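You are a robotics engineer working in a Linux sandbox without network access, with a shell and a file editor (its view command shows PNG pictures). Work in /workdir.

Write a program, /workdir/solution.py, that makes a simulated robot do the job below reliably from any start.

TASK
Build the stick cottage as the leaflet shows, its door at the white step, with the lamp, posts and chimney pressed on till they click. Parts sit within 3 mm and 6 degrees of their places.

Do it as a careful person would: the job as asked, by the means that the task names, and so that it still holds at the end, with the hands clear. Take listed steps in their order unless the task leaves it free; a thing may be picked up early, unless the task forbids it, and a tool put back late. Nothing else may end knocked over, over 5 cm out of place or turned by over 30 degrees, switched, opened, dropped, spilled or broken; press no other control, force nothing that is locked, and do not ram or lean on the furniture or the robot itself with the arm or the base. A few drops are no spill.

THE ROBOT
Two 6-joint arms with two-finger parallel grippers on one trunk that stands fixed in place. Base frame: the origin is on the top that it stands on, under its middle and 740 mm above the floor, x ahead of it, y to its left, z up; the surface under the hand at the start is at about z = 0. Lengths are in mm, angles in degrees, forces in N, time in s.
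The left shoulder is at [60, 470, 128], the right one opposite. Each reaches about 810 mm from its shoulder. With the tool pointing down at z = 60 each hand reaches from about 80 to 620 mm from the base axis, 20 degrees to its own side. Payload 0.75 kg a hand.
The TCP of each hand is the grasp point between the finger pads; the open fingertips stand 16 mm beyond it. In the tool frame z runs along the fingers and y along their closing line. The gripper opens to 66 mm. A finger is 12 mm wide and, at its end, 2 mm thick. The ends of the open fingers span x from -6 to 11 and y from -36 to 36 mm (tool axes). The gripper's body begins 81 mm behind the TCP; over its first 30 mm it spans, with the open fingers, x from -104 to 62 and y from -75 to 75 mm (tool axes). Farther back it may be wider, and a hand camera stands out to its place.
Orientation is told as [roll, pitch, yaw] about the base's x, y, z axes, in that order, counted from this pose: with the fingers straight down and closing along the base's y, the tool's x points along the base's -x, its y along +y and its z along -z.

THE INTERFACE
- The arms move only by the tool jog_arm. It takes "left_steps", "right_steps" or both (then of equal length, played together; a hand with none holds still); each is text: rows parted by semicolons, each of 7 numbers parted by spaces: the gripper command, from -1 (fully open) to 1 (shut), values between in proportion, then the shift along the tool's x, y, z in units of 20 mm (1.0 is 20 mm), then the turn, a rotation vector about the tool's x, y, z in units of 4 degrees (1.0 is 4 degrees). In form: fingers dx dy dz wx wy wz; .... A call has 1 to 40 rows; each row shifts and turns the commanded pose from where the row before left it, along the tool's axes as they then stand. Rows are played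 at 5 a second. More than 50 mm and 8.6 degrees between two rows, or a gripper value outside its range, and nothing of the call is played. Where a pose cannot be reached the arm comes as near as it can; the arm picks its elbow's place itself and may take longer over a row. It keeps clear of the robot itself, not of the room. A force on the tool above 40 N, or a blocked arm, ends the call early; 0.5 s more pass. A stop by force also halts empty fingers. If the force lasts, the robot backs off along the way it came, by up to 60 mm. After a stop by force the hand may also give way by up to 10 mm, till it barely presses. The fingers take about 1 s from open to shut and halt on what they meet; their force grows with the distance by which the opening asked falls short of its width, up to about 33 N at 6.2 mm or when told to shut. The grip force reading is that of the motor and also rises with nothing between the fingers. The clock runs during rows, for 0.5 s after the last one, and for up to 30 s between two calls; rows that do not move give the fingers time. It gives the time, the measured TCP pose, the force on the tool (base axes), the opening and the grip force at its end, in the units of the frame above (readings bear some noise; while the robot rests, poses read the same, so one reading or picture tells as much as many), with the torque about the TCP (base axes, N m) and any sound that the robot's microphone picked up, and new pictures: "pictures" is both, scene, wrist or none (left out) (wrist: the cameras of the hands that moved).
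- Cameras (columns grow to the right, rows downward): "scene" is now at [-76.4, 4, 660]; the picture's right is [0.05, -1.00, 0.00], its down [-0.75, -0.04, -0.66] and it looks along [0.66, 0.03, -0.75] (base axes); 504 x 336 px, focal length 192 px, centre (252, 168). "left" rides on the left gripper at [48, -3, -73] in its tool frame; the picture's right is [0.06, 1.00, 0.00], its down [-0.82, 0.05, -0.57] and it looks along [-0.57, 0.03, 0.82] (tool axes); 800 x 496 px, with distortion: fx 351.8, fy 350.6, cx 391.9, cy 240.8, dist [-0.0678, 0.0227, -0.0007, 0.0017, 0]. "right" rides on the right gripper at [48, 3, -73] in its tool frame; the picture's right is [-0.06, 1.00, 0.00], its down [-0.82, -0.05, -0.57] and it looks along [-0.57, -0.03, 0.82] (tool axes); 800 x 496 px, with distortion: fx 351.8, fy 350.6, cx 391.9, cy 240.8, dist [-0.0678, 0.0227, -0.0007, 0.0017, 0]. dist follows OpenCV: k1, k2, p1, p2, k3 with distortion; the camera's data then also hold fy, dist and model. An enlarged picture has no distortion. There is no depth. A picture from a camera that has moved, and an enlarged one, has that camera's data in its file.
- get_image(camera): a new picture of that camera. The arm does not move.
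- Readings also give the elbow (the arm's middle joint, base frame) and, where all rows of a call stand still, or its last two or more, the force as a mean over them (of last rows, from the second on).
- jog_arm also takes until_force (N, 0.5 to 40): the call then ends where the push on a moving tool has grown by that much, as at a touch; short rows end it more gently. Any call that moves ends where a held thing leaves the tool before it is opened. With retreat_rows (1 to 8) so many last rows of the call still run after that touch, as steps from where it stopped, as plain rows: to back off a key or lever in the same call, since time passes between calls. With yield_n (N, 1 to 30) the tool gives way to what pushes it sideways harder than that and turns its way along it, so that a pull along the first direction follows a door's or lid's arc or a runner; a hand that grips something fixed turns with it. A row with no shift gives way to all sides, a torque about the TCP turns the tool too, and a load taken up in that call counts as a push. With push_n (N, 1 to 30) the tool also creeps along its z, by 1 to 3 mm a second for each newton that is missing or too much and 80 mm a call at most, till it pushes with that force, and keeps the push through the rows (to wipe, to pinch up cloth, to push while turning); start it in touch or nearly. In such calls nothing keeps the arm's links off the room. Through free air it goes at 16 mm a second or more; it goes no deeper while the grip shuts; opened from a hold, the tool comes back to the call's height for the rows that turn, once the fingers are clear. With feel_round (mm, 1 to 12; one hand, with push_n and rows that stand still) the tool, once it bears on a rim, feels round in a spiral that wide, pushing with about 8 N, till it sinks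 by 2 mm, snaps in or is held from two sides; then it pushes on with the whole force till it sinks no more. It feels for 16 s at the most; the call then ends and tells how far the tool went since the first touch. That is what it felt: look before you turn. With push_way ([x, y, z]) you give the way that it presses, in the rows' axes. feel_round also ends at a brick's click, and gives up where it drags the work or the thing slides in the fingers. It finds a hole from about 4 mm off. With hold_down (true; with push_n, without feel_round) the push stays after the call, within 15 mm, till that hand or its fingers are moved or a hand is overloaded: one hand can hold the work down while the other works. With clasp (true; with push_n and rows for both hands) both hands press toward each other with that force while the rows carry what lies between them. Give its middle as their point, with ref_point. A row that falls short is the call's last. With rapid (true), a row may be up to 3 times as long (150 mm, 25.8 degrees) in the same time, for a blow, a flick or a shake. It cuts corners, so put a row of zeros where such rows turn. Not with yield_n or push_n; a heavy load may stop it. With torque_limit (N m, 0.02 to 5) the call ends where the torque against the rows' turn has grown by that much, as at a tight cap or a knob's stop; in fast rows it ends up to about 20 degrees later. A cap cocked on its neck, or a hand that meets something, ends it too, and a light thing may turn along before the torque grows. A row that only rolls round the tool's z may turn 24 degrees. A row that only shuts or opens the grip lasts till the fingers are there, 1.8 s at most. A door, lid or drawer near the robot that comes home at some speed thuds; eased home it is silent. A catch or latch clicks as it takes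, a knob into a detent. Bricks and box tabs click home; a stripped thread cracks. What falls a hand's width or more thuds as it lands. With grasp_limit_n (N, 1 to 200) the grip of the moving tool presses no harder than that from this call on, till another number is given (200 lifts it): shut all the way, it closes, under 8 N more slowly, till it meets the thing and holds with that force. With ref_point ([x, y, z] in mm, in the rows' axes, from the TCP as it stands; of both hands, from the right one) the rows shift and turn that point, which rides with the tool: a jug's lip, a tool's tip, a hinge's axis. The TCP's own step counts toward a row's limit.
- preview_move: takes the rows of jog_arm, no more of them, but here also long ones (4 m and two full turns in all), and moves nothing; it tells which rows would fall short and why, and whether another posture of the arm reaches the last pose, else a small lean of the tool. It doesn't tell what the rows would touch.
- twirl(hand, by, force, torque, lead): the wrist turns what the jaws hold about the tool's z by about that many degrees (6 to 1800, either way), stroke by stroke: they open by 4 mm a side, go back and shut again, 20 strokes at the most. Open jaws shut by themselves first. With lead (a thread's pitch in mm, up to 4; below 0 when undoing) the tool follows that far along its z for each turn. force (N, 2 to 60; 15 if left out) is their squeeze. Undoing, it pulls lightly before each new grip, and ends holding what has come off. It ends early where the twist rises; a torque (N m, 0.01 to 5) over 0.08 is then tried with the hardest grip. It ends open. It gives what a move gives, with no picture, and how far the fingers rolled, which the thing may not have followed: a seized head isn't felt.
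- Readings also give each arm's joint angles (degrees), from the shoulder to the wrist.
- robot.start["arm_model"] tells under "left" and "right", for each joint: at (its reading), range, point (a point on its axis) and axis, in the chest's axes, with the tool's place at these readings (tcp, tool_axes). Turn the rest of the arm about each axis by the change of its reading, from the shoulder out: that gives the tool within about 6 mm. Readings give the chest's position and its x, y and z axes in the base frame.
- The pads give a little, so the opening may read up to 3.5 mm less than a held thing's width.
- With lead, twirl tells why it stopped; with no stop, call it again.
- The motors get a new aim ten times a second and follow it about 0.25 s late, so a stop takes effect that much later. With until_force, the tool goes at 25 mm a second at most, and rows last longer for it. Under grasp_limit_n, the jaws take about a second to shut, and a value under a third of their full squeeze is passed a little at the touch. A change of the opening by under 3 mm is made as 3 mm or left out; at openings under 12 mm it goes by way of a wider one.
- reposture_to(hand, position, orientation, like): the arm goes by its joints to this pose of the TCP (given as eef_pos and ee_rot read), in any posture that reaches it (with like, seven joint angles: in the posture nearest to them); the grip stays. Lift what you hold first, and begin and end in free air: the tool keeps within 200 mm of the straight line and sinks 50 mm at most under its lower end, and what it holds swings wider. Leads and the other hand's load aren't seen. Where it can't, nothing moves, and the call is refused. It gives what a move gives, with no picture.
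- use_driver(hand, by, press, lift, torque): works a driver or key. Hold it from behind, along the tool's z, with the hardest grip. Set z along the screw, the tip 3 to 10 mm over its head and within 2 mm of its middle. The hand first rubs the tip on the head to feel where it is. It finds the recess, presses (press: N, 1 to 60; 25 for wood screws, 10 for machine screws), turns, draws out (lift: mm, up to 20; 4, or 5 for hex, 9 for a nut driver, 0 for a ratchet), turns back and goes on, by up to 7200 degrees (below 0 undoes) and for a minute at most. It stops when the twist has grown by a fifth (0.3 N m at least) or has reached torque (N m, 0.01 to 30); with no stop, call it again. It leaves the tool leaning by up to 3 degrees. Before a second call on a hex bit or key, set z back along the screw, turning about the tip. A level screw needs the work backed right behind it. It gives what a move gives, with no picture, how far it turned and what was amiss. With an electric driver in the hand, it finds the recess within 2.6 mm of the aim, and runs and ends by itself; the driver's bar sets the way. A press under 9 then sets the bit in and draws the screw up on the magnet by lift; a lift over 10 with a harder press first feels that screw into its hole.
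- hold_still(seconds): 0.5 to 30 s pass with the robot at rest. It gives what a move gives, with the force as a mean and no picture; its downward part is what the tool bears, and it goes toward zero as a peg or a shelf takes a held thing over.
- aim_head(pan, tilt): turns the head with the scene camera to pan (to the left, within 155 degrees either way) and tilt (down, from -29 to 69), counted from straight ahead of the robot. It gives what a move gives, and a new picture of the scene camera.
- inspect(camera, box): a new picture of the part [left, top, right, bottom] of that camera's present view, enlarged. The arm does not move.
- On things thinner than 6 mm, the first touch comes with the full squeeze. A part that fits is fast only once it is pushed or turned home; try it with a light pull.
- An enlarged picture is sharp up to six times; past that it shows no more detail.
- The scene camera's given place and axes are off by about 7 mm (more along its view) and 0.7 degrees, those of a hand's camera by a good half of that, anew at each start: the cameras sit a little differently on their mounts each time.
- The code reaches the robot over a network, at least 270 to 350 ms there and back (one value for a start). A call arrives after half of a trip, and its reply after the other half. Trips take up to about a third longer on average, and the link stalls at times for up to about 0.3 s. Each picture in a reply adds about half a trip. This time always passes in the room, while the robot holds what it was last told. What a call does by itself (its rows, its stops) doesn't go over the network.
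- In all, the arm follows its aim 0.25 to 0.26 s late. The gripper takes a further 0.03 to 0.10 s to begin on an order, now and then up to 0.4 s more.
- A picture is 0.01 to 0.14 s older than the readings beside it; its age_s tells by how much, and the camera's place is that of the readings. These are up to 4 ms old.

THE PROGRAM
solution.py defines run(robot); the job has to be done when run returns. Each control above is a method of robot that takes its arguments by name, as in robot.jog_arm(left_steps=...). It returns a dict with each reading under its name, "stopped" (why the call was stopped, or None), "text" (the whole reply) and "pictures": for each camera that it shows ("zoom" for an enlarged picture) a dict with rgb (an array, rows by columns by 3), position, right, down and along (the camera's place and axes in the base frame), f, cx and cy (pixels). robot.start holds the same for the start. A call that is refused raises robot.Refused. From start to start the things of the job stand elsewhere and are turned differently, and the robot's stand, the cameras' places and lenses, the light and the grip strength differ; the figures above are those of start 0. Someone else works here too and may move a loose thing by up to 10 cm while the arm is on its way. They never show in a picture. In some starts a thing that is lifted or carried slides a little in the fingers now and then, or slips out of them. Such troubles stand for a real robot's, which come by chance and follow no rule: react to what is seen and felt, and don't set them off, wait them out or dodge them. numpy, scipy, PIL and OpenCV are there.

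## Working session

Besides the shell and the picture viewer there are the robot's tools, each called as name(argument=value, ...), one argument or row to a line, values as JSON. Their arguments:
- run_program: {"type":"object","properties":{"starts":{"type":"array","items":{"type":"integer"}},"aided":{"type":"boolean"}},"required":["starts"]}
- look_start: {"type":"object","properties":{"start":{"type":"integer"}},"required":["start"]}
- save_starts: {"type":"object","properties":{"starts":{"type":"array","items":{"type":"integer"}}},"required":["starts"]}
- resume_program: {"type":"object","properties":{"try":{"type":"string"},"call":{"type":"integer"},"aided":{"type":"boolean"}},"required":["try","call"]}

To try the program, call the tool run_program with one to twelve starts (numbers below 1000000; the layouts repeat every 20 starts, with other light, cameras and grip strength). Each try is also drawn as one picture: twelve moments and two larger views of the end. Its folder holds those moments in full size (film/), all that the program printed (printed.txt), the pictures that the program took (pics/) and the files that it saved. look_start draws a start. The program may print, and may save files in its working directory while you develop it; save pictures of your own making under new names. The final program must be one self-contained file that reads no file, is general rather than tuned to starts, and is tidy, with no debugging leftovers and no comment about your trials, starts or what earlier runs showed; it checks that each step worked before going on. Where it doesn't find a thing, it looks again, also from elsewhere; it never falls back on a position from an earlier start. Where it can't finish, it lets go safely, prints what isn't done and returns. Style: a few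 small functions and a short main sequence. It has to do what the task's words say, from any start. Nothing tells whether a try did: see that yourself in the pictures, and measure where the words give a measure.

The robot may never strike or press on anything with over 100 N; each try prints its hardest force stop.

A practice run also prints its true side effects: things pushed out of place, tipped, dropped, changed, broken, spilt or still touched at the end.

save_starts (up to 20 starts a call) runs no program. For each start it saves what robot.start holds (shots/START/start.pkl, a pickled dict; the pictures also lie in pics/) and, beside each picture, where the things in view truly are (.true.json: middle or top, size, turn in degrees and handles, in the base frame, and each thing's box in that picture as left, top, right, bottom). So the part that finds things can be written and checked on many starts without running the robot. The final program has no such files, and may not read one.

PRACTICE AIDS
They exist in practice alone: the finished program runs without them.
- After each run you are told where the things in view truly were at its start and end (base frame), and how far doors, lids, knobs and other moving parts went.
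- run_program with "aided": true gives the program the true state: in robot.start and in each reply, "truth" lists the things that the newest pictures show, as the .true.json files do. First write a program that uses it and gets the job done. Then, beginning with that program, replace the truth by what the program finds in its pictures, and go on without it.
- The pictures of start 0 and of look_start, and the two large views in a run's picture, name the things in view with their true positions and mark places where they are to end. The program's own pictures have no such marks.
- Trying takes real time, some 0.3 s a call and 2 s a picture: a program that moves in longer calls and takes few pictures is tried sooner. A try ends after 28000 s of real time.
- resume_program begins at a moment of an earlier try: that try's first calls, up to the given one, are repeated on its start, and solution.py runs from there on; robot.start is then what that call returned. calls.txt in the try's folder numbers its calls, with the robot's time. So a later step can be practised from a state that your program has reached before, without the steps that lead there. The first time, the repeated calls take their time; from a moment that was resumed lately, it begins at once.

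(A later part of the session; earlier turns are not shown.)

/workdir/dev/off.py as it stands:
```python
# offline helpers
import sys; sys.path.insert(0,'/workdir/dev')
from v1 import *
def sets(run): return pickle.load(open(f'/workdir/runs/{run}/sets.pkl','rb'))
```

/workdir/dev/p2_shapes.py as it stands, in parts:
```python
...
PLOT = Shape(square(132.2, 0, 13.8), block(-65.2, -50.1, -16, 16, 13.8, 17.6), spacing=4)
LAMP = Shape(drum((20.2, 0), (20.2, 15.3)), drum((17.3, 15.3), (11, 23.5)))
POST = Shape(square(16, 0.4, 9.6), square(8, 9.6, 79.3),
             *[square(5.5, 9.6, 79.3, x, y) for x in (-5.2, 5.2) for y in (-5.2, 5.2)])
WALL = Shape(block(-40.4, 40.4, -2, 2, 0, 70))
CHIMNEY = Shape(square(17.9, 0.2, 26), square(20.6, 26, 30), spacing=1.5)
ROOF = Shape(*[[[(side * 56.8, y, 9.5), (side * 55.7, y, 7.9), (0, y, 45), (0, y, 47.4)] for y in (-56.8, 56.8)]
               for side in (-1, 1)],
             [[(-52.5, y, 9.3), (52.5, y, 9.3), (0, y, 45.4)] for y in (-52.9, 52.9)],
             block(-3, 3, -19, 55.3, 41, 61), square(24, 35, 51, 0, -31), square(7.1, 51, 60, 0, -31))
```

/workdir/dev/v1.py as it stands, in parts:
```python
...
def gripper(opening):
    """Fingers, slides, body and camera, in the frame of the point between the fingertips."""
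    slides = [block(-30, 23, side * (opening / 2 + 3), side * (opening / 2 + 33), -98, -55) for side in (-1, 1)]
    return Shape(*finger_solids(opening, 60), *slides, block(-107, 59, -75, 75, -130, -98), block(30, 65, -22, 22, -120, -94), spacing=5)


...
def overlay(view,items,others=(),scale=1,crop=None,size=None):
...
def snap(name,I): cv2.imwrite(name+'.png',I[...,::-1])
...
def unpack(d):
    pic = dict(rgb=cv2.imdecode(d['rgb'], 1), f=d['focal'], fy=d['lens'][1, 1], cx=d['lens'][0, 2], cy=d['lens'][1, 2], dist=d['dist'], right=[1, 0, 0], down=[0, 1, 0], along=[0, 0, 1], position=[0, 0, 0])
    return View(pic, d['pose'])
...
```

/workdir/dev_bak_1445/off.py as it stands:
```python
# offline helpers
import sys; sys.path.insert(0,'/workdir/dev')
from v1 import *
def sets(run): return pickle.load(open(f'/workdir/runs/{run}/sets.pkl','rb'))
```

run_program(
  starts=[1,2,6],
  aided=true,
)

```text
start 1: the program ran to its end; ended at 759 s after 395 calls; force stops 0; side effects: none; picture: runs/036_start1/film.png
truly, at the start (base frame, mm): cottage plot middle [315.0, 52.0, 29.0], turned -90.0 degrees; plain wall middle [376.0, 357.0, 54.0], turned 0.0 degrees; window wall middle [259.0, 297.0, 54.0], turned 0.0 degrees; window wall middle [379.0, -263.0, 54.0], turned 0.0 degrees; door wall middle [262.0, -263.0, 54.0], turned 0.0 degrees; cottage roof middle [361.0, -143.0, 50.0], turned -90.0 degrees; battery puck lamp middle [226.0, -99.0, 32.0], turned -90.0 degrees; grooved post middle [269.0, 177.0, 59.0], turned -90.0 degrees; grooved post middle [359.0, 177.0, 59.0], turned -90.0 degrees; grooved post middle [269.0, 232.0, 59.0], turned -90.0 degrees; grooved post middle [359.0, 232.0, 59.0], turned -90.0 degrees; chimney stack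 middle [226.0, -184.0, 34.0], turned -90.0 degrees; blue craft board middle [315.0, 52.0, 16.0], turned -90.0 degrees; stick cottage leaflet middle [587.0, -18.0, 133.0], turned -90.0 degrees
truly, at the end (base frame, mm): cottage plot middle [306.0, 60.0, 29.0], turned -89.0 degrees; plain wall middle [351.0, 62.0, 68.0], turned 91.0 degrees; window wall middle [305.0, 106.0, 68.0], turned 1.0 degrees; window wall middle [307.0, 14.0, 68.0], turned 1.0 degrees; door wall middle [261.0, 59.0, 68.0], turned 91.0 degrees; cottage roof middle [305.0, 58.0, 125.0], turned -89.0 degrees; battery puck lamp middle [306.0, 60.0, 46.0], turned -89.0 degrees; grooved post middle [262.0, 14.0, 63.0], turned -89.0 degrees; grooved post middle [352.0, 16.0, 63.0], turned -88.0 degrees; grooved post middle [260.0, 105.0, 63.0], turned -89.0 degrees; grooved post middle [350.0, 106.0, 63.0], turned -90.0 degrees; chimney stack middle [305.0, 27.0, 160.0], turned -90.0 degrees; blue craft board middle [315.0, 52.0, 16.0], turned -90.0 degrees; stick cottage leaflet middle [587.0, -18.0, 133.0], turned -90.0 degrees
   by reading [-2.42  0.09  0.66 -0.28  0.44  0.14]
     plot roof [-8.87  8.87  0.75] 3 0.55
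     held change [ 0.06 -0.01  0.15  0.1  -0.12  0.2 ] 0.65 1
   by sight   [-2.84 -0.64  0.5  -0.38  0.54 -0.44]
   by reading [ 0.04 -0.29 -2.29 -0.48  0.55 -0.64]
     plot roof [-9.02  8.84  0.74] 3 0.56
     held change [ 0.14  0.09  0.07  0.25 -0.2  -0.33] 0.66 1
   by sight   [-0.28 -0.5  -2.29 -0.76  0.74 -0.28]
  STATE lined 677.2
  in [-0.59  0.98  9.19  1.33 -1.07  0.37]
     plot roof [-9.04  9.18  0.77] 3 0.52
     held change [-0.01 -0.04 -0.14 -0.21  0.1   0.04] 0.65 1
  in by sight [-0.52  0.61  9.02  1.13 -0.98  0.36]
  AGAIN
   by reading [-2.08 -0.85 -1.63 -0.19  0.32  0.18]
     plot roof [-9.    9.    0.68] 3 0.55
     held change [-0.01 -0.13  0.23  0.01 -0.11  0.23] 0.66 1
   by sight   [-2.06 -0.81 -1.96 -0.2   0.42 -0.12]
   by reading [ 0.28 -0.07 -0.96 -0.11  0.32 -0.06]
     plot roof [-8.97  9.02  0.52] 3 0.6
     held change [ 0.05  0.29 -0.99 -0.94  0.07 -0.04] 0.66 1
   by sight   [ 0.21 -0.29  0.02  0.83  0.26 -0.18]
  STATE lined 698.6
  in [-0.36  1.08  7.87 -0.26 -0.6   0.36]
     plot roof [-8.93  9.35  0.48] 3 0.52
     held change [ 0.13 -0.1  -0.1  -0.33 -0.09 -0.38] 0.67 1
  in by sight [-0.32  0.6   7.81 -0.58 -0.68  0.03]
  AGAIN
   by reading [-2.11 -1.11 -2.72 -0.13  0.34  0.09]
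     plot roof [-9.43  8.77  0.06] 3 0.6
     held change [ 0.18  0.58 -1.36 -1.05 -0.4  -0.23] 0.61 1
   by sight   [-3.08 -2.31 -1.36  0.91  0.76 -0.08]
   by reading [ 1.21  0.18  0.74  0.91  0.77 -0.32]
   by reading [ 0.01  0.04  2.04  1.01  0.76 -0.32]
     plot roof [-9.5   8.81  0.09] 3 0.56
     held change [ 0.1   0.1   0.08  0.22  0.04 -0.41] 0.62 1
   by sight   [-0.22 -0.07  1.91  0.77  0.73  0.14]
  STATE lined 723.9
  in [ 0.01  0.27  4.88 -0.58 -0.75  0.  ]
     plot roof [-9.23  8.82  0.06] 3 0.53
     held change [-0.12 -0.03 -0.04 -0.05 -0.07  0.54] 0.6 1
  in by sight [-0.39  0.18  4.76 -0.64 -0.82  0.59]
  down [-0.39  0.18  4.76 -0.64 -0.82  0.59]
  STATE in 729.9
  press 15 [-1.05 -0.61 -0.48 -0.8  -0.33  0.45]
      !! 735.2 None ['heard: snap, pop, pop'] w 17.4
  press 18 [-0.81 -1.06 -1.52 -0.68 -0.05  0.24]
  press 21 [-0.9  -1.51 -1.44 -0.56  0.13  0.2 ]
  press 24 [-0.96 -0.65 -1.76 -0.25  0.2   0.05]
  press 27 [-1.05 -1.3  -1.98 -0.14  0.38  0.01]
  press 27 [-1.25 -2.   -1.6  -0.32  0.59 -0.05]
     plot roof [-10.03   6.72   0.23] 3 0.57
  FINAL chimney [-0.18 -0.08  0.42  0.04  0.08 -0.82] 0.69
CLICKS 4 t 758.5

start 2: the program ran to its end; ended at 723 s after 368 calls; force stops 0; side effects: none; picture: runs/036_start2/film.png
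truly, at the start (base frame, mm): cottage plot middle [317.0, 17.0, 29.0], turned -89.0 degrees; plain wall middle [375.0, 323.0, 54.0], turned 1.0 degrees; window wall middle [259.0, 261.0, 54.0], turned 1.0 degrees; window wall middle [384.0, -297.0, 54.0], turned 1.0 degrees; door wall middle [267.0, -299.0, 54.0], turned 1.0 degrees; cottage roof middle [365.0, -178.0, 50.0], turned -89.0 degrees; battery puck lamp middle [230.0, -135.0, 32.0], turned -89.0 degrees; grooved post middle [270.0, 141.0, 59.0], turned -89.0 degrees; grooved post middle [360.0, 142.0, 59.0], turned -89.0 degrees; grooved post middle [270.0, 196.0, 59.0], turned -89.0 degrees; grooved post middle [360.0, 197.0, 59.0], turned -89.0 degrees; chimney stack middle [231.0, -220.0, 34.0], turned -89.0 degrees; blue craft board middle [317.0, 17.0, 16.0], turned -89.0 degrees; stick cottage leaflet middle [589.0, 16.0, 133.0], turned -90.0 degrees
truly, at the end (base frame, mm): cottage plot middle [309.0, 24.0, 29.0], turned -89.0 degrees; plain wall middle [355.0, 25.0, 68.0], turned -88.0 degrees; window wall middle [308.0, 69.0, 68.0], turned 2.0 degrees; window wall middle [311.0, -21.0, 68.0], turned 2.0 degrees; door wall middle [264.0, 23.0, 68.0], turned 92.0 degrees; cottage roof middle [308.0, 25.0, 125.0], turned -88.0 degrees; battery puck lamp middle [309.0, 24.0, 46.0], turned -88.0 degrees; grooved post middle [266.0, -22.0, 63.0], turned -89.0 degrees; grooved post middle [356.0, -20.0, 63.0], turned -89.0 degrees; grooved post middle [263.0, 68.0, 63.0], turned -89.0 degrees; grooved post middle [353.0, 70.0, 63.0], turned -90.0 degrees; chimney stack middle [309.0, -6.0, 160.0], turned -88.0 degrees; blue craft board middle [317.0, 17.0, 16.0], turned -89.0 degrees; stick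 cottage leaflet middle [589.0, 16.0, 133.0], turned -90.0 degrees
23  0.42  0.03 -0.02] 0.92 0.0
  at grasp [ 0.3   0.14  0.47 -0.08  0.39 -0.05]
  held [ 0.26  0.92  0.68  0.57 -0.19 -0.1 ] w 5.1
   by reading [-1.64 -0.92  1.54 -0.03 -0.14  0.06]
     plot plot [-8.02  6.94  0.56] 1 0.72
     held change [-0.55  0.11 -1.21 -0.08  0.5   0.12] 0.65 1
   by sight   [-1.14 -1.1   3.2   0.09 -0.66 -0.28]
   by reading [ 0.32 -0.87 -0.3  -0.   -0.66 -0.57]
   by reading [ 0.41 -0.15  0.7   0.08 -0.96 -0.22]
   by reading [-0.62  0.24 -0.27 -0.   -0.07 -0.2 ]
     plot plot [-8.37  6.83  0.42] 1 0.7
     held change [-0.1   0.06  0.18  0.08  0.12 -0.07] 0.65 1
   by sight   [-0.68  0.04 -0.2  -0.06 -0.2  -0.32]
  in [ 0.34  0.58 -0.01  0.34 -0.01  0.95]
     plot plot [-8.25  7.05  0.63] 1 0.77
     held change [ 0.11 -0.04  0.18 -0.03 -0.11 -0.04] 0.67 1
  in by sight [ 0.32  0.32  0.02  0.29 -0.12  0.7 ]
  down [ 0.32  0.32  0.02  0.29 -0.12  0.7 ]
     plot plot [-8.11  7.12  0.77] 1 0.81
  FINAL roof [ 0.05 -0.05 -0.48 -0.05  0.16  0.78] 0.71
===== chimney lean 5 t 638.5
  seen [-0.41  0.42 -0.01  0.09  0.11  0.14] 0.85 0.0
  seen [-0.08  0.11 -0.2  -0.31 -0.1   0.06] 0.87 0.0
  at grasp [-0.32  0.86  0.62 -0.29 -0.46 -0.41]
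  held [ 0.02  0.65  1.41 -0.08  0.12 -0.18] w 16.7
   by reading [-0.61 -0.91  4.84  0.5  -0.79 -0.12]
     plot roof [-8.69  7.44  1.17] 3 0.51
     held change [-0.24  0.52 -0.74  0.12  0.    1.34] 0.58 1
   by sight   [-0.31 -1.57  5.51  0.33 -0.84 -1.16]
   by reading [ 0.81 -1.37  3.29  0.69 -0.85 -0.14]
   by reading [ 0.14 -0.93 -0.02  0.61 -0.75 -0.62]
   by reading [ 0.52  0.54  0.76  0.5  -0.65 -0.33]
     plot roof [-8.67  7.85  1.24] 3 0.58
     held change [-0.32 -0.12  0.11 -0.05  0.52  0.49] 0.69 1
   by sight   [ 1.19  1.05  0.5   0.57 -1.19 -0.8 ]
   by reading [ 0.82  0.07 -0.47  0.67 -1.49 -0.8 ]
   by reading [-0.02  0.38 -0.68  0.7  -0.09 -0.92]
     plot roof [-8.63  7.88  1.31] 3 0.6
     held change [ 0.16  0.07 -0.12 -0.02 -0.4   0.07] 0.68 1
   by sight   [ 0.05  0.2  -0.61  0.71  0.31 -0.97]
  STATE lined 701.6
  in [-1.04  0.49  2.19 -0.71 -0.22  1.02]
     plot roof [-8.87  7.98  1.26] 3 0.56
     held change [ 0.25 -0.23  0.07 -0.34 -0.14 -0.71] 0.77 1
  in by sight [-0.52  0.12  2.31 -1.06 -0.38  0.38]
  down [-0.52  0.12  2.31 -1.06 -0.38  0.38]
  STATE in 707.6
      !! 710.2 None ['heard: snap'] w 16.7
  press 15 [-1.03 -0.49 -0.8  -1.26 -0.18  0.5 ]
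     plot roof [-8.89  7.87  0.62] 1 0.64
  FINAL chimney [-0.15  0.35 -1.03  0.01  0.37  2.12] 0.73
CLICKS 6 t 722.2

start 6: the program ran to its end; ended at 676 s after 344 calls; force stops 0; side effects: none; picture: runs/036_start6/film.png
truly, at the start (base frame, mm): cottage plot middle [364.0, -20.0, 29.0], turned -90.0 degrees; plain wall middle [426.0, 285.0, 54.0], turned 0.0 degrees; window wall middle [309.0, 225.0, 54.0], turned 0.0 degrees; window wall middle [426.0, -335.0, 54.0], turned 0.0 degrees; door wall middle [309.0, -335.0, 54.0], turned 0.0 degrees; cottage roof middle [409.0, -215.0, 50.0], turned -90.0 degrees; battery puck lamp middle [274.0, -170.0, 32.0], turned -90.0 degrees; grooved post middle [319.0, 105.0, 59.0], turned -90.0 degrees; grooved post middle [409.0, 105.0, 59.0], turned -90.0 degrees; grooved post middle [319.0, 160.0, 59.0], turned -90.0 degrees; grooved post middle [409.0, 160.0, 59.0], turned -90.0 degrees; chimney stack middle [274.0, -255.0, 34.0], turned -90.0 degrees; blue craft board middle [364.0, -20.0, 16.0], turned -90.0 degrees; stick cottage leaflet middle [638.0, -30.0, 133.0], turned -93.0 degrees
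truly, at the end (base frame, mm): cottage plot middle [358.0, -16.0, 29.0], turned -91.0 degrees; plain wall middle [403.0, -17.0, 68.0], turned -91.0 degrees; window wall middle [358.0, 29.0, 68.0], turned -1.0 degrees; window wall middle [357.0, -61.0, 68.0], turned -1.0 degrees; door wall middle [313.0, -15.0, 68.0], turned 89.0 degrees; cottage roof middle [356.0, -16.0, 125.0], turned -91.0 degrees; battery puck lamp middle [358.0, -16.0, 46.0], turned -91.0 degrees; grooved post middle [312.0, -61.0, 63.0], turned -90.0 degrees; grooved post middle [402.0, -62.0, 63.0], turned -90.0 degrees; grooved post middle [313.0, 29.0, 63.0], turned -91.0 degrees; grooved post middle [403.0, 28.0, 63.0], turned -91.0 degrees; chimney stack middle [356.0, -47.0, 160.0], turned -90.0 degrees; blue craft board middle [364.0, -20.0, 16.0], turned -90.0 degrees; stick cottage leaflet middle [638.0, -30.0, 133.0], turned -93.0 degrees
   held change [ 0.55  0.01 -0.09 -0.01 -0.43 -0.02] 0.86 1
  in by sight [-0.4  -0.19 56.53  0.59 -0.05 -0.25]
  ends [-40.69   0.57  56.11  40.3    0.22  56.95]
  down [ 0.58  2.01  3.49  0.29 -0.45  0.12]
     plot plot [-5.12  4.38 -0.39] 1 0.77
  FINAL door wall [ 0.47 -0.65 -0.54 -0.59 -0.05  0.09] 0.96
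===== roof lean 10 t 545.7
  seen [ 0.07 -0.31 -0.15 -0.33 -0.04  0.01] 0.91 0.0
  seen [-0.02  0.22 -0.15  0.25  0.02 -0.04] 0.92 0.0
  at grasp [-0.34 -0.83 -0.87  0.12  0.05  0.21]
  held [ 0.49  0.27  0.54  0.31 -0.45 -0.02] w 5.1
   by reading [-1.81 -0.71  0.14 -0.45  0.34  0.39]
     plot plot [-5.18  4.03 -0.63] 1 0.77
     held change [-0.22 -0.26 -0.11 -0.05  0.2   0.  ] 0.78 1
   by sight   [-1.63 -0.71  0.39 -0.38  0.13  0.15]
   by reading [-0.2  -0.08 -0.21 -0.17  0.22  0.26]
     plot plot [-5.17  4.02 -0.61] 1 0.77
     held change [ 0.    0.07  0.08 -0.01  0.08 -0.01] 0.78 1
   by sight   [-0.2  -0.17 -0.26 -0.16  0.16  0.27]
  in [-0.1   0.93  0.65  0.37 -0.26  0.24]
     plot plot [-5.21  3.96 -0.66] 1 0.79
     held change [-0.1   0.06 -0.02  0.05  0.05 -0.01] 0.77 1
  in by sight [-0.23  1.08  0.64  0.43 -0.21  0.28]
  down [-0.23  1.08  0.64  0.43 -0.21  0.28]
     plot plot [-5.17  4.06 -0.59] 1 0.82
  FINAL roof [-0.74  0.86 -0.14  0.13 -0.05  0.24] 0.83
===== chimney lean 0 t 598.5
  seen [-0.07 -0.   -0.02  0.11  0.05 -0.02] 0.92 0.0
  seen [-0.09 -0.14 -0.28 -0.09  0.05  0.04] 0.95 0.0
  at grasp [ 1.16  0.52 -1.23  0.05  0.06  0.3 ]
  held [-0.02 -1.81 -0.54 -0.33 -0.12 -0.29] w 17.0
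   by reading [-0.77  0.66  4.36  0.58 -0.28 -0.06]
     plot roof [-5.86  4.82 -0.35] 1 0.81
     held change [-0.16  0.22  0.04  0.56  0.34 -0.1 ] 0.85 1
   by sight   [-1.06  1.1   4.28  0.03 -0.64  0.25]
   by reading [ 0.02 -0.04  3.09  0.34 -0.84  0.32]
   by reading [-0.32  0.36  0.81  0.34 -0.54  0.11]
     plot roof [-5.84  4.83 -0.35] 1 0.8
     held change [ 0.11  0.01 -0.08  0.06 -0.19  0.48] 0.88 1
   by sight   [-0.38  0.26  0.88  0.3  -0.36 -0.4 ]
  STATE lined 649.4
  in [-0.99  0.55  2.15 -0.29  0.66  0.54]
     plot roof [-6.39  5.04 -0.61] 1 0.82
     held change [ 0.02 -0.11  0.03 -0.21 -0.08  0.06] 0.86 1
  in by sight [-0.27  0.19  2.2  -0.52  0.57  0.84]
  down [-0.27  0.19  2.2  -0.52  0.57  0.84]
  STATE in 655.0
      !! 657.8 None ['heard: snap'] w 17.0
  press 15 [-1.37 -1.78  0.52 -0.91  0.98  0.73]
     plot roof [-7.32  3.36 -0.7 ] 1 0.79
  FINAL chimney [-0.19 -0.24 -0.15  0.06  0.18  0.16] 0.85
CLICKS 6 t 675.6
```

```bash
cd /workdir; ./lg 036_start1 036_start2 036_start6 | cut -c1-700
```

```text
##### 036_start1
 | scene 150 [-1.5 -1.2 -4.9 0.0 0.1 0.1]
lamp lean 5 t 17.4: seen 0.61 0.0 seen 0.6 0.0 <3/2> in [-0.1 0.7 1.1] {held change [0.1 0.01 0.24 0.22 -0.34 -0.04] 0.54 1} !snap p15 FINAL [0.3 0.1 0.2 0.3 -0.2 0.1] 0.55
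back right post lean 0 t 82.3: seen 0.7 0.0 seen 0.68 0.0 <3/2> in [-0.7 -0.0 3.3] !snap p15 FINAL [0.0 -0.3 -0.0 -0.1 -0.1 0.1] 0.79
front right post lean 0 t 141.8: seen 0.71 0.0 seen 0.79 0.0 <3/3> in [-0.1 -0.4 3.3] !snap p15 FINAL [0.3 -0.3 -0.5 -0.0 -0.2 -0.8] 0.74
back left post lean 0 t 197.8: seen 0.81 0.0 seen 0.85 0.0 <2/2> in [0.3 -0.3 7.5] STIRRED [-3.0 1.7 1.1] !snap p15 FINAL [0.3 0.2 -0.2 0.0 -0.4 -1.0] 0.73
front left post lean 0 t 255.2: seen 0.81 0.0 seen 0.8 0.0 <2/2> in [0.1 -1.0 7.6] STIRRED [-2.1 3.1 1.9] !snap p15 FINAL [0.3 0.2 -0.9 0.0 -0.1 -0.2 ] 0.71
plain wall lean 0 t 309.3: seen 0.85 0.0 seen 0.9 0.0 <2/2> in [0.0 -1.2 62.7] | ends [-41.5 -0.5 63.4 39.5 -0.2 62.6] FINAL [-0.5 0.7 0.6 -0.1 -0.0 0.0] 0.87
left window wall lean 0 t 368.1: seen 0.93 0.0 seen 0.94 0.0 <3/2> in [-0.9 1. 56.8] | ends [-40.7 0.8 58.5 40.2 -0.1 56.4] FINAL [0.0 0.3 -0.1 -0.0 0.0 0.1] 0.88 | look left [0.5 0.9 -0.6 -0.8 -0.0 0.1] [0.3 0.3 0.3 0.1 0.1 0.0] 56.3
right window wall lean 15 t 436.9: seen 0.91 0.0 seen 1.0 0.0 {held change [2.72 -0.2 -2.47 -0.09 -2.34 0.07] 0.83 1} <2/2> in [0.2 -0.6 58.4] | ends [-40.0 -0.4 58.2 41.0 -0.5 58.1] FINAL [-0.1 -0.2 -3.0 0.1 0.0 -0.1] 0.98
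door wall lean 15 t 493.5: seen 1.0 0.0 seen 0.99 0.0 {held change [1.03 0.32 -2.5 0.33 -1.31 0. ] 0.75 1} <3/2> in [-0.4 -1.0 56.3] | ends [-40.4 0.6 56.1 40.6 -0.1 56.0] {plot plot [-8.7 9.55 1.09] 3 0.57} FINAL [1.2 1.3 -0.8 1.2 -0.2 -0.3] 0.87
roof lean 20 t 552.1: seen 0.93 0.0 seen 0.94 0.0 {held change [-0.76 0.04 -2.28 0.65 0.68 -0.02] 0.58 1} <3/2> in [-0.2 0.9 -0.1] {held change [-0.09 -0.27 -0.16 -0.1 0.11 -0.03] 0.54 1} FINAL [0.3 -0.0 -0.7 -0.8 -0.2 0.0] 0.59
chimney lean 15 t 609.4: seen 0.9 0.0 seen 0.92 0.0 {plot roof [-8.89 9.75 0.95] 3 0.56} {plot roof [-8.88 9.9 1.05] 3 0.56} <3/2> in [-0.3 -0.5 5.6] {plot roof [-8.62 9.63 1.13] 3 0.53} | AGAIN {plot roof [-8.87 8.87 0.75] 3 0.55} {plot roof [-9.02 8.84 0.74] 3 0.56} <2/2> in [-0.6 1.0 9.2] {plot roof [-9.04 9.18 0.77] 3 0.52} | AGAIN {plot roof [-9. 9. 0.68] 3 0.55} <2/2> in [-0.4 1.1 7.9] {plot roof [-8.93 9.35 0.48] 3 0.52} | AGAIN {plot roof [-9.5 8.81 0.09] 3 0.56} <3/2> in [0.0 0.3 4.9] {plot roof [-9.23 8.82 0.06] 3 0.53} p15 !snap, pop, pop p18 p21 p24 p27 p27 {plot roof [-10.03 6.72 0.23] 3 0.57} FINAL [-0.2 -0.1 0.4 0.0 0.1 -0.8] 0.69 | CLICKS 4 t 758.5
##### 036_start2
 | scene 150 [-11.5 0.2 16.4 0.1 0.7 0.1]
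lamp lean 0 t 17.0: | look right [0.9 -0.1 -1.7 -0.4 -0.4 -0.2] [0.1 0.1 0.1 0.0 0.0 0.0] 79.1 seen 0.49 0.0 seen 0.65 0.0 <2/2> in [0.1 0.3 1.6] {held change [0.09 -0.01 0.26 0.34 -0.08 -0.05] 0.51 2} !snap p15 FINAL [-0.3 -0.3 0.4 -0.5 0.2 0.2] 0.49 | look right [-1.0 0.3 1.2 0.6 0.1 -0.1 ] [0.4 0.3 0.2 0.1 0.1 0.0] 64.0
back right post lean 15 t 77.5: seen 0.77 0.0 seen 0.75 0.0 {plot plot [-0.58 -1.46 0.03] 3 0.54} {plot plot [-0.66 -1.42 -0.01] 3 0.58} <6/2> in [0.1 -0.7 4.5] {plot plot [-0.61 -1.6 -0.1 ] 3 0.58} p15 !snap p18(-0.3,2.2,-0.6) {plot plot [-1.37 -0.3 -0.02] 3 0.57} FINAL [-0.2 0.0 -1.3 -0.0 0.1 -0.8] 0.74
front right post lean 0 t 155.1: seen 0.74 0.0 seen 0.8 0.0 <4/2> in [0.2 -1.0 7.9] STIRRED [-2.6 1.4 1.2] !snap p15(-1.0,2.6,-0.2) FINAL [-0.1 -0.0 -1.4 -0.1 0.3 -0.4] 0.78
back left post lean 0 t 221.7: seen 0.87 0.0 seen 0.83 0.0 <2/2> in [0.1 -0.5 7.1] STIRRED [-2.3 2.0 0.9] !snap p15 FINAL [0.5 -0.0 -0.2 -0.0 -0.3 -0.4] 0.76
front left post lean 0 t 274.2: seen 0.83 0.0 seen 0.81 0.0 {held change [-1.83 -0.19 -2.49 -0.22 2.37 0.76] 0.69 1} <5/3> in [-0.8 -0.6 5.5] p15(-2.1,2.5,-0.7) !snap p18(-1.9,2.9,-2.1) FINAL [-0.8 0.0 -0.2 -0.0 0.5 0.9] 0.73
plain wall lean 5 t 339.8: seen 0.96 0.0 seen 0.96 0.0 {held change [1.83 0.97 -0.28 1.21 -1.82 0.21] 0.61 1} {held change [0.03 -0.45 -8.81 -0.69 -0. -0.04] 0.71 1} <4/3> in [0.2 2.8 56.5] | ends [-41.0 -0.1 57.2 40.0 -0.5 56.4] FINAL [0.1 0.5 -0.6 0.3 0.1 0. ] 0.87
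left window wall lean 0 t 403.8: seen 0.82 0.0 seen 0.92 0.0 {held change [0.68 -0.04 -2.84 -0.14 -0.72 0.59] 0.85 1} <3/2> in [0.5 1.2 56.1] {held change [-2.08 -0.07 0.17 -0.07 2.66 -0.06] 0.89 1} | ends [-40.9 0.6 58.1 40.0 0.8 54.5] FINAL [0.0 0.2 -2.8 -0.1 -0.0 0.2] 0.96
right window wall lean 0 t 471.6: seen 0.85 0.0 seen 0.8 0.0 <1/0> | look right [-0.6 0.1 -2.0 -0.4 -0.3 0.1] [0.3 0.2 0.1 0.0 0.1 0.0] 60.1 {held change [-0.55 -0.11 -2.28 0.02 -0.83 -0.07] 0.85 1} <1/2> in [-2.0 -0.5 60.0] | ends [-41.3 -0.5 60.2 39.7 0.2 60.0] FINAL [0.6 -0.3 -1.6 -0.0 0.1 0.2] 0.96
door wall lean 5 t 522.7: seen 0.99 0.008 seen 0.81 0.0 {held change [1.02 -0.75 -1.81 -0.75 -0.32 0.06] 0.75 1} <3/2> in [-0.7 -0.8 58.2] | ends [-40.8 0.1 57.8 40.2 -0.7 58. ] !pop !snap FINAL [0.6 -0.0 -0.5 0.1 -0.5 0.3] 0.81
roof lean 10 t 580.3: seen 0.9 0.0 seen 0.92 0.0 <4/2> in [0.3 0.6 -0.0] FINAL [0.1 -0.1 -0.5 -0.1 0.2 0.8] 0.71
chimney lean 5 t 638.5: seen 0.85 0.0 seen 0.87 0.0 {plot roof [-8.69 7.44 1.17] 3 0.51} {plot roof [-8.67 7.85 1.24] 3 0.58} <6/3> in [-1.0 0.5 2.2] {plot roof [-8.87 7.98 1.26] 3 0.56} !snap p15 FINAL [-0.1 0.3 -1.0 0.0 0.4 2.1] 0.73 | CLICKS 6 t 722.2
##### 036_start6
 | scene 150 [-9.9 -1.9 6.0 -0.1 0.6 0.2]
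lamp lean 0 t 17.7: seen 0.6 0.0 seen 0.61 0.0 <2/2> in [-0.1 0.5 1.4] !snap p15 FINAL [0.1 -0.0 0.6 0.0 -0.3 -0.0] 0.49
back right post lean 30 t 77.8: seen 0.7 0.0 seen 0.71 0.019 <2/2> in [-0.7 0.4 2.2] !snap p15 {plot plot [-1.4 -0.31 -0.26] 3 0.54} FINAL [0.0 0.1 -0.7 -0.1 -0. 0.0] 0.71
front right post lean 15 t 124.6: seen 0.68 0.0 seen 0.65 0.0 <2/2> in [0.2 -0.5 5.6] p15(-1.2,3.4,0.4) !snap p18(-1.3,3.5,-1.0) FINAL [-0.1 -0.3 -0.7 -0.2 0.1 0.1] 0.75
back left post lean 5 t 175.8: seen 0.83 0.0 seen 0.78 0.0 <2/2> in [1.1 -1.4 7.4] STIRRED [-2.1 -0.4 1.0] !snap p15 FINAL [-0.2 -0.1 -0.9 -0.2 0.2 0.3] 0.74
front left post lean 0 t 235.3: seen 0.73 0.0 seen 0.78 0.0 {held change [-1.7 -0.08 -1.96 -0.11 2.14 0.97] 0.68 1} <3/3> in [0.8 -1.1 7.7] STIRRED [-1.1 2.5 0.0] !snap p15 FINAL [-0.8 -0.2 -1.0 -0.2 0.7 -0.6] 0.69
plain wall lean 25 t 297.1: seen 0.99 0.0 seen 0.98 0.0 <2/2> in [0.0 0.9 57.9] | ends [-40.0 0.3 57.7 41.0 -0.6 58.2] FINAL [-0.2 -0.2 0.0 0.1 0.2 0.0] 0.93
left window wall lean 5 t 351.7: seen 0.99 0.0 seen 0.99 0.0 <4/2> in [-0.3 0.9 58.9] | ends [-40.1 0.3 58.1 40.9 0.5 59.7 ] FINAL [-0.5 -0.4 -1.9 -0.3 -0.0 -0.2] 0.94
right window wall lean 0 t 429.2: seen 1.0 0.0 seen 1.0 0.0 {held change [3.3 -0.64 -0.5 -0.51 -2.76 0.03] 0.89 1} <3/2> in [-1.9 -0.6 57.3] | ends [-40.5 -0.8 57.4 40.5 -0.1 57.4 ] FINAL [-0.3 0.0 0.0 -0.1 -0.1 -0.0] 0.98
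door wall lean 0 t 490.5: seen 1.0 0.0 seen 1.0 0.0 <2/2> in [-0.8 -1.6 56.7] | ends [-40.7 0.6 56.1 40.3 0.2 57.0] FINAL [0.5 -0.7 -0.5 -0.6 -0.1 0.1] 0.96
roof lean 10 t 545.7: seen 0.91 0.0 seen 0.92 0.0 <2/2> in [-0.1 0.9 0.7] FINAL [-0.7 0.9 -0.1 0.1 -0.1 0.2] 0.83
chimney lean 0 t 598.5: seen 0.92 0.0 seen 0.95 0.0 <3/2> in [-1.0 0.6 2.1] !snap p15 FINAL [-0.2 -0.2 -0.1 0.1 0.2 0.2] 0.85 | CLICKS 6 t 675.6
```

```bash
cd /workdir && grep -n -A200 '===== roof' runs/036_start1/printed.txt | head -64; ls runs/036_start1 | grep -i 'chim\|roof'
```

```text
207:===== roof lean 20 t 552.1
208-  seen [ 0.28 -0.04  0.01 -0.12 -0.08 -0.1 ] 0.93 0.0
209-  seen [-0.24  0.21 -0.04  0.16  0.01  0.03] 0.94 0.0
210-  at grasp [ 0.53 -0.27  0.33 -0.29  0.41  0.2 ]
211-  held [ 0.45  0.14  1.45  0.24 -0.43 -0.18] w 4.9
212-   by reading [-1.39 -2.69 -0.88 -0.6  -0.    0.23]
213-     plot plot [-8.93  9.49  1.24] 1 0.64
214-     held change [-0.76  0.04 -2.28  0.65  0.68 -0.02] 0.58 1
215-   by sight   [-0.82 -2.78  1.28 -1.26 -0.7   0.42]
216-   by reading [-0.9   1.55  1.06  0.05 -0.69  0.22]
217-   by reading [-0.38  0.24  1.22  0.24 -0.7   0.44]
218-     plot plot [-9.    9.46  1.17] 1 0.64
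219-     held change [-0.12  0.44  0.11  0.05  0.1  -0.06] 0.57 1
220-   by sight   [-0.39 -0.44  0.94  0.14 -0.8   0.45]
221-  in [-0.23  0.95 -0.05 -0.04  0.78 -0.38]
222-     plot plot [-8.96  9.49  1.22] 1 0.74
223-     held change [-0.09 -0.27 -0.16 -0.1   0.11 -0.03] 0.54 1
224-  in by sight [-0.28  0.58 -0.27 -0.15  0.88 -0.46]
225-  down [-0.28  0.58 -0.27 -0.15  0.88 -0.46]
226-     plot plot [-9.05  9.4   1.11] 1 0.78
227-  FINAL roof [ 0.29 -0.01 -0.66 -0.81 -0.16  0.03] 0.59
228-===== chimney lean 15 t 609.4
229-  seen [ 0.16 -0.   -0.27  0.09 -0.07 -0.01] 0.9 0.0
230-  seen [ 0.06  0.09 -0.11 -0.23 -0.04 -0.04] 0.92 0.0
231-  at grasp [-1.14  0.46 -0.86 -0.2  -0.56 -0.45]
232-  held [-0.04 -1.19 -1.1  -0.52  0.2  -0.58] w 17.4
233-   by reading [ 0.44 -0.34  5.03  0.51 -0.69 -0.14]
234-     plot roof [-8.89  9.75  0.95] 3 0.56
235-     held change [-0.14 -0.42  0.33 -0.16 -0.01  0.89] 0.67 1
236-   by sight   [ 0.4   0.49  4.77  0.67 -0.66 -1.14]
237-   by reading [ 2.12  0.35  1.95  0.83 -0.86 -0.36]
238-   by reading [-0.37 -0.45  0.43  0.84 -0.67 -0.29]
239-     plot roof [-8.88  9.9   1.05] 3 0.56
240-     held change [-0.08 -0.26  0.73  0.72  0.13  0.34] 0.69 1
241-   by sight   [-0.33 -0.21 -0.16  0.1  -0.8  -0.52]
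242-  STATE lined 655.5
243-  in [-0.28 -0.53  5.62  0.47  0.57  0.76]
244-     plot roof [-8.62  9.63  1.13] 3 0.53
245-     held change [-0.2   0.11 -0.02  0.15  0.33  0.31] 0.65 1
246-  in by sight [-0.79 -0.26  5.64  0.62  0.9   0.96]
247-  AGAIN
248-   by reading [-2.42  0.09  0.66 -0.28  0.44  0.14]
249-     plot roof [-8.87  8.87  0.75] 3 0.55
250-     held change [ 0.06 -0.01  0.15  0.1  -0.12  0.2 ] 0.65 1
251-   by sight   [-2.84 -0.64  0.5  -0.38  0.54 -0.44]
252-   by reading [ 0.04 -0.29 -2.29 -0.48  0.55 -0.64]
253-     plot roof [-9.02  8.84  0.74] 3 0.56
254-     held change [ 0.14  0.09  0.07  0.25 -0.2  -0.33] 0.66 1
255-   by sight   [-0.28 -0.5  -2.29 -0.76  0.74 -0.28]
256-  STATE lined 677.2
257-  in [-0.59  0.98  9.19  1.33 -1.07  0.37]
258-     plot roof [-9.04  9.18  0.77] 3 0.52
259-     held change [-0.01 -0.04 -0.14 -0.21  0.1   0.04] 0.65 1
260-  in by sight [-0.52  0.61  9.02  1.13 -0.98  0.36]
261-  AGAIN
262-   by reading [-2.08 -0.85 -1.63 -0.19  0.32  0.18]
263-     plot roof [-9.    9.    0.68] 3 0.55
264-     held change [-0.01 -0.13  0.23  0.01 -0.11  0.23] 0.66 1
265-   by sight   [-2.06 -0.81 -1.96 -0.2   0.42 -0.12]
266-   by reading [ 0.28 -0.07 -0.96 -0.11  0.32 -0.06]
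267-     plot roof [-8.97  9.02  0.52] 3 0.6
268-     held change [ 0.05  0.29 -0.99 -0.94  0.07 -0.04] 0.66 1
269-   by sight   [ 0.21 -0.29  0.02  0.83  0.26 -0.18]
270-  STATE lined 698.6
k038_roof.jpg
k039_roof.jpg
k040_roof.jpg
k041_roof_final.jpg
k042_chimney.jpg
k043_chimney.jpg
k044_chimney.jpg
k045_chimney.jpg
k046_chimney.jpg
k047_chimney.jpg
k048_chimney.jpg
k049_chimney.jpg
k050_chimney.jpg
k051_chimney.jpg
k052_chimney.jpg
k053_chimney.jpg
k054_chimney_final.jpg
```

```bash
cd /workdir && cat > /tmp/v.py <<'E'
exec(open('/workdir/dev/off.py').read())
SH=lambda n:{'plot':PLOT,'lamp':LAMP,'post':POST,'wall':WALL,'roof':ROOF,'chimney':CHIMNEY}[n.split()[-1]]
def hands(s): return [(gripper(w),p) for _,w,p in s['hands']]
run,name=sys.argv[1:3]; idx=[int(i) for i in sys.argv[3].split(',')]; crop=int(sys.argv[4]) if len(sys.argv)>4 else 30
ALL=[s for s in sets(run) if s['name']==name]
print([(i,s['tag']) for i,s in enumerate(ALL)])
rows=[]
for i in idx:
    s=ALL[i]; P=dict(s['parts']); base=(SH(s['base']),P[s['base']])
    I=[cv2.resize(overlay(unpack(v),[(SH(name),s['pose']),base],hands(s)+[(SH(name),s['pose'])],scale=3,crop=crop),(640,640)) for v in s['views']]
    rows.append(np.hstack(I+[np.zeros((640,640,3),np.uint8)]*(3-len(I))))
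snap('/tmp/v',np.vstack(rows))
E
./py /tmp/v.py 036_start1 chimney 6,7 60
```

```text
[(0, 'spot'), (1, 'spot'), (2, 'measure'), (3, 'measure'), (4, 'in'), (5, 'measure'), (6, 'measure'), (7, 'in'), (8, 'measure'), (9, 'measure'), (10, 'in'), (11, 'measure'), (12, 'measure'), (13, 'in'), (14, 'final')]
```

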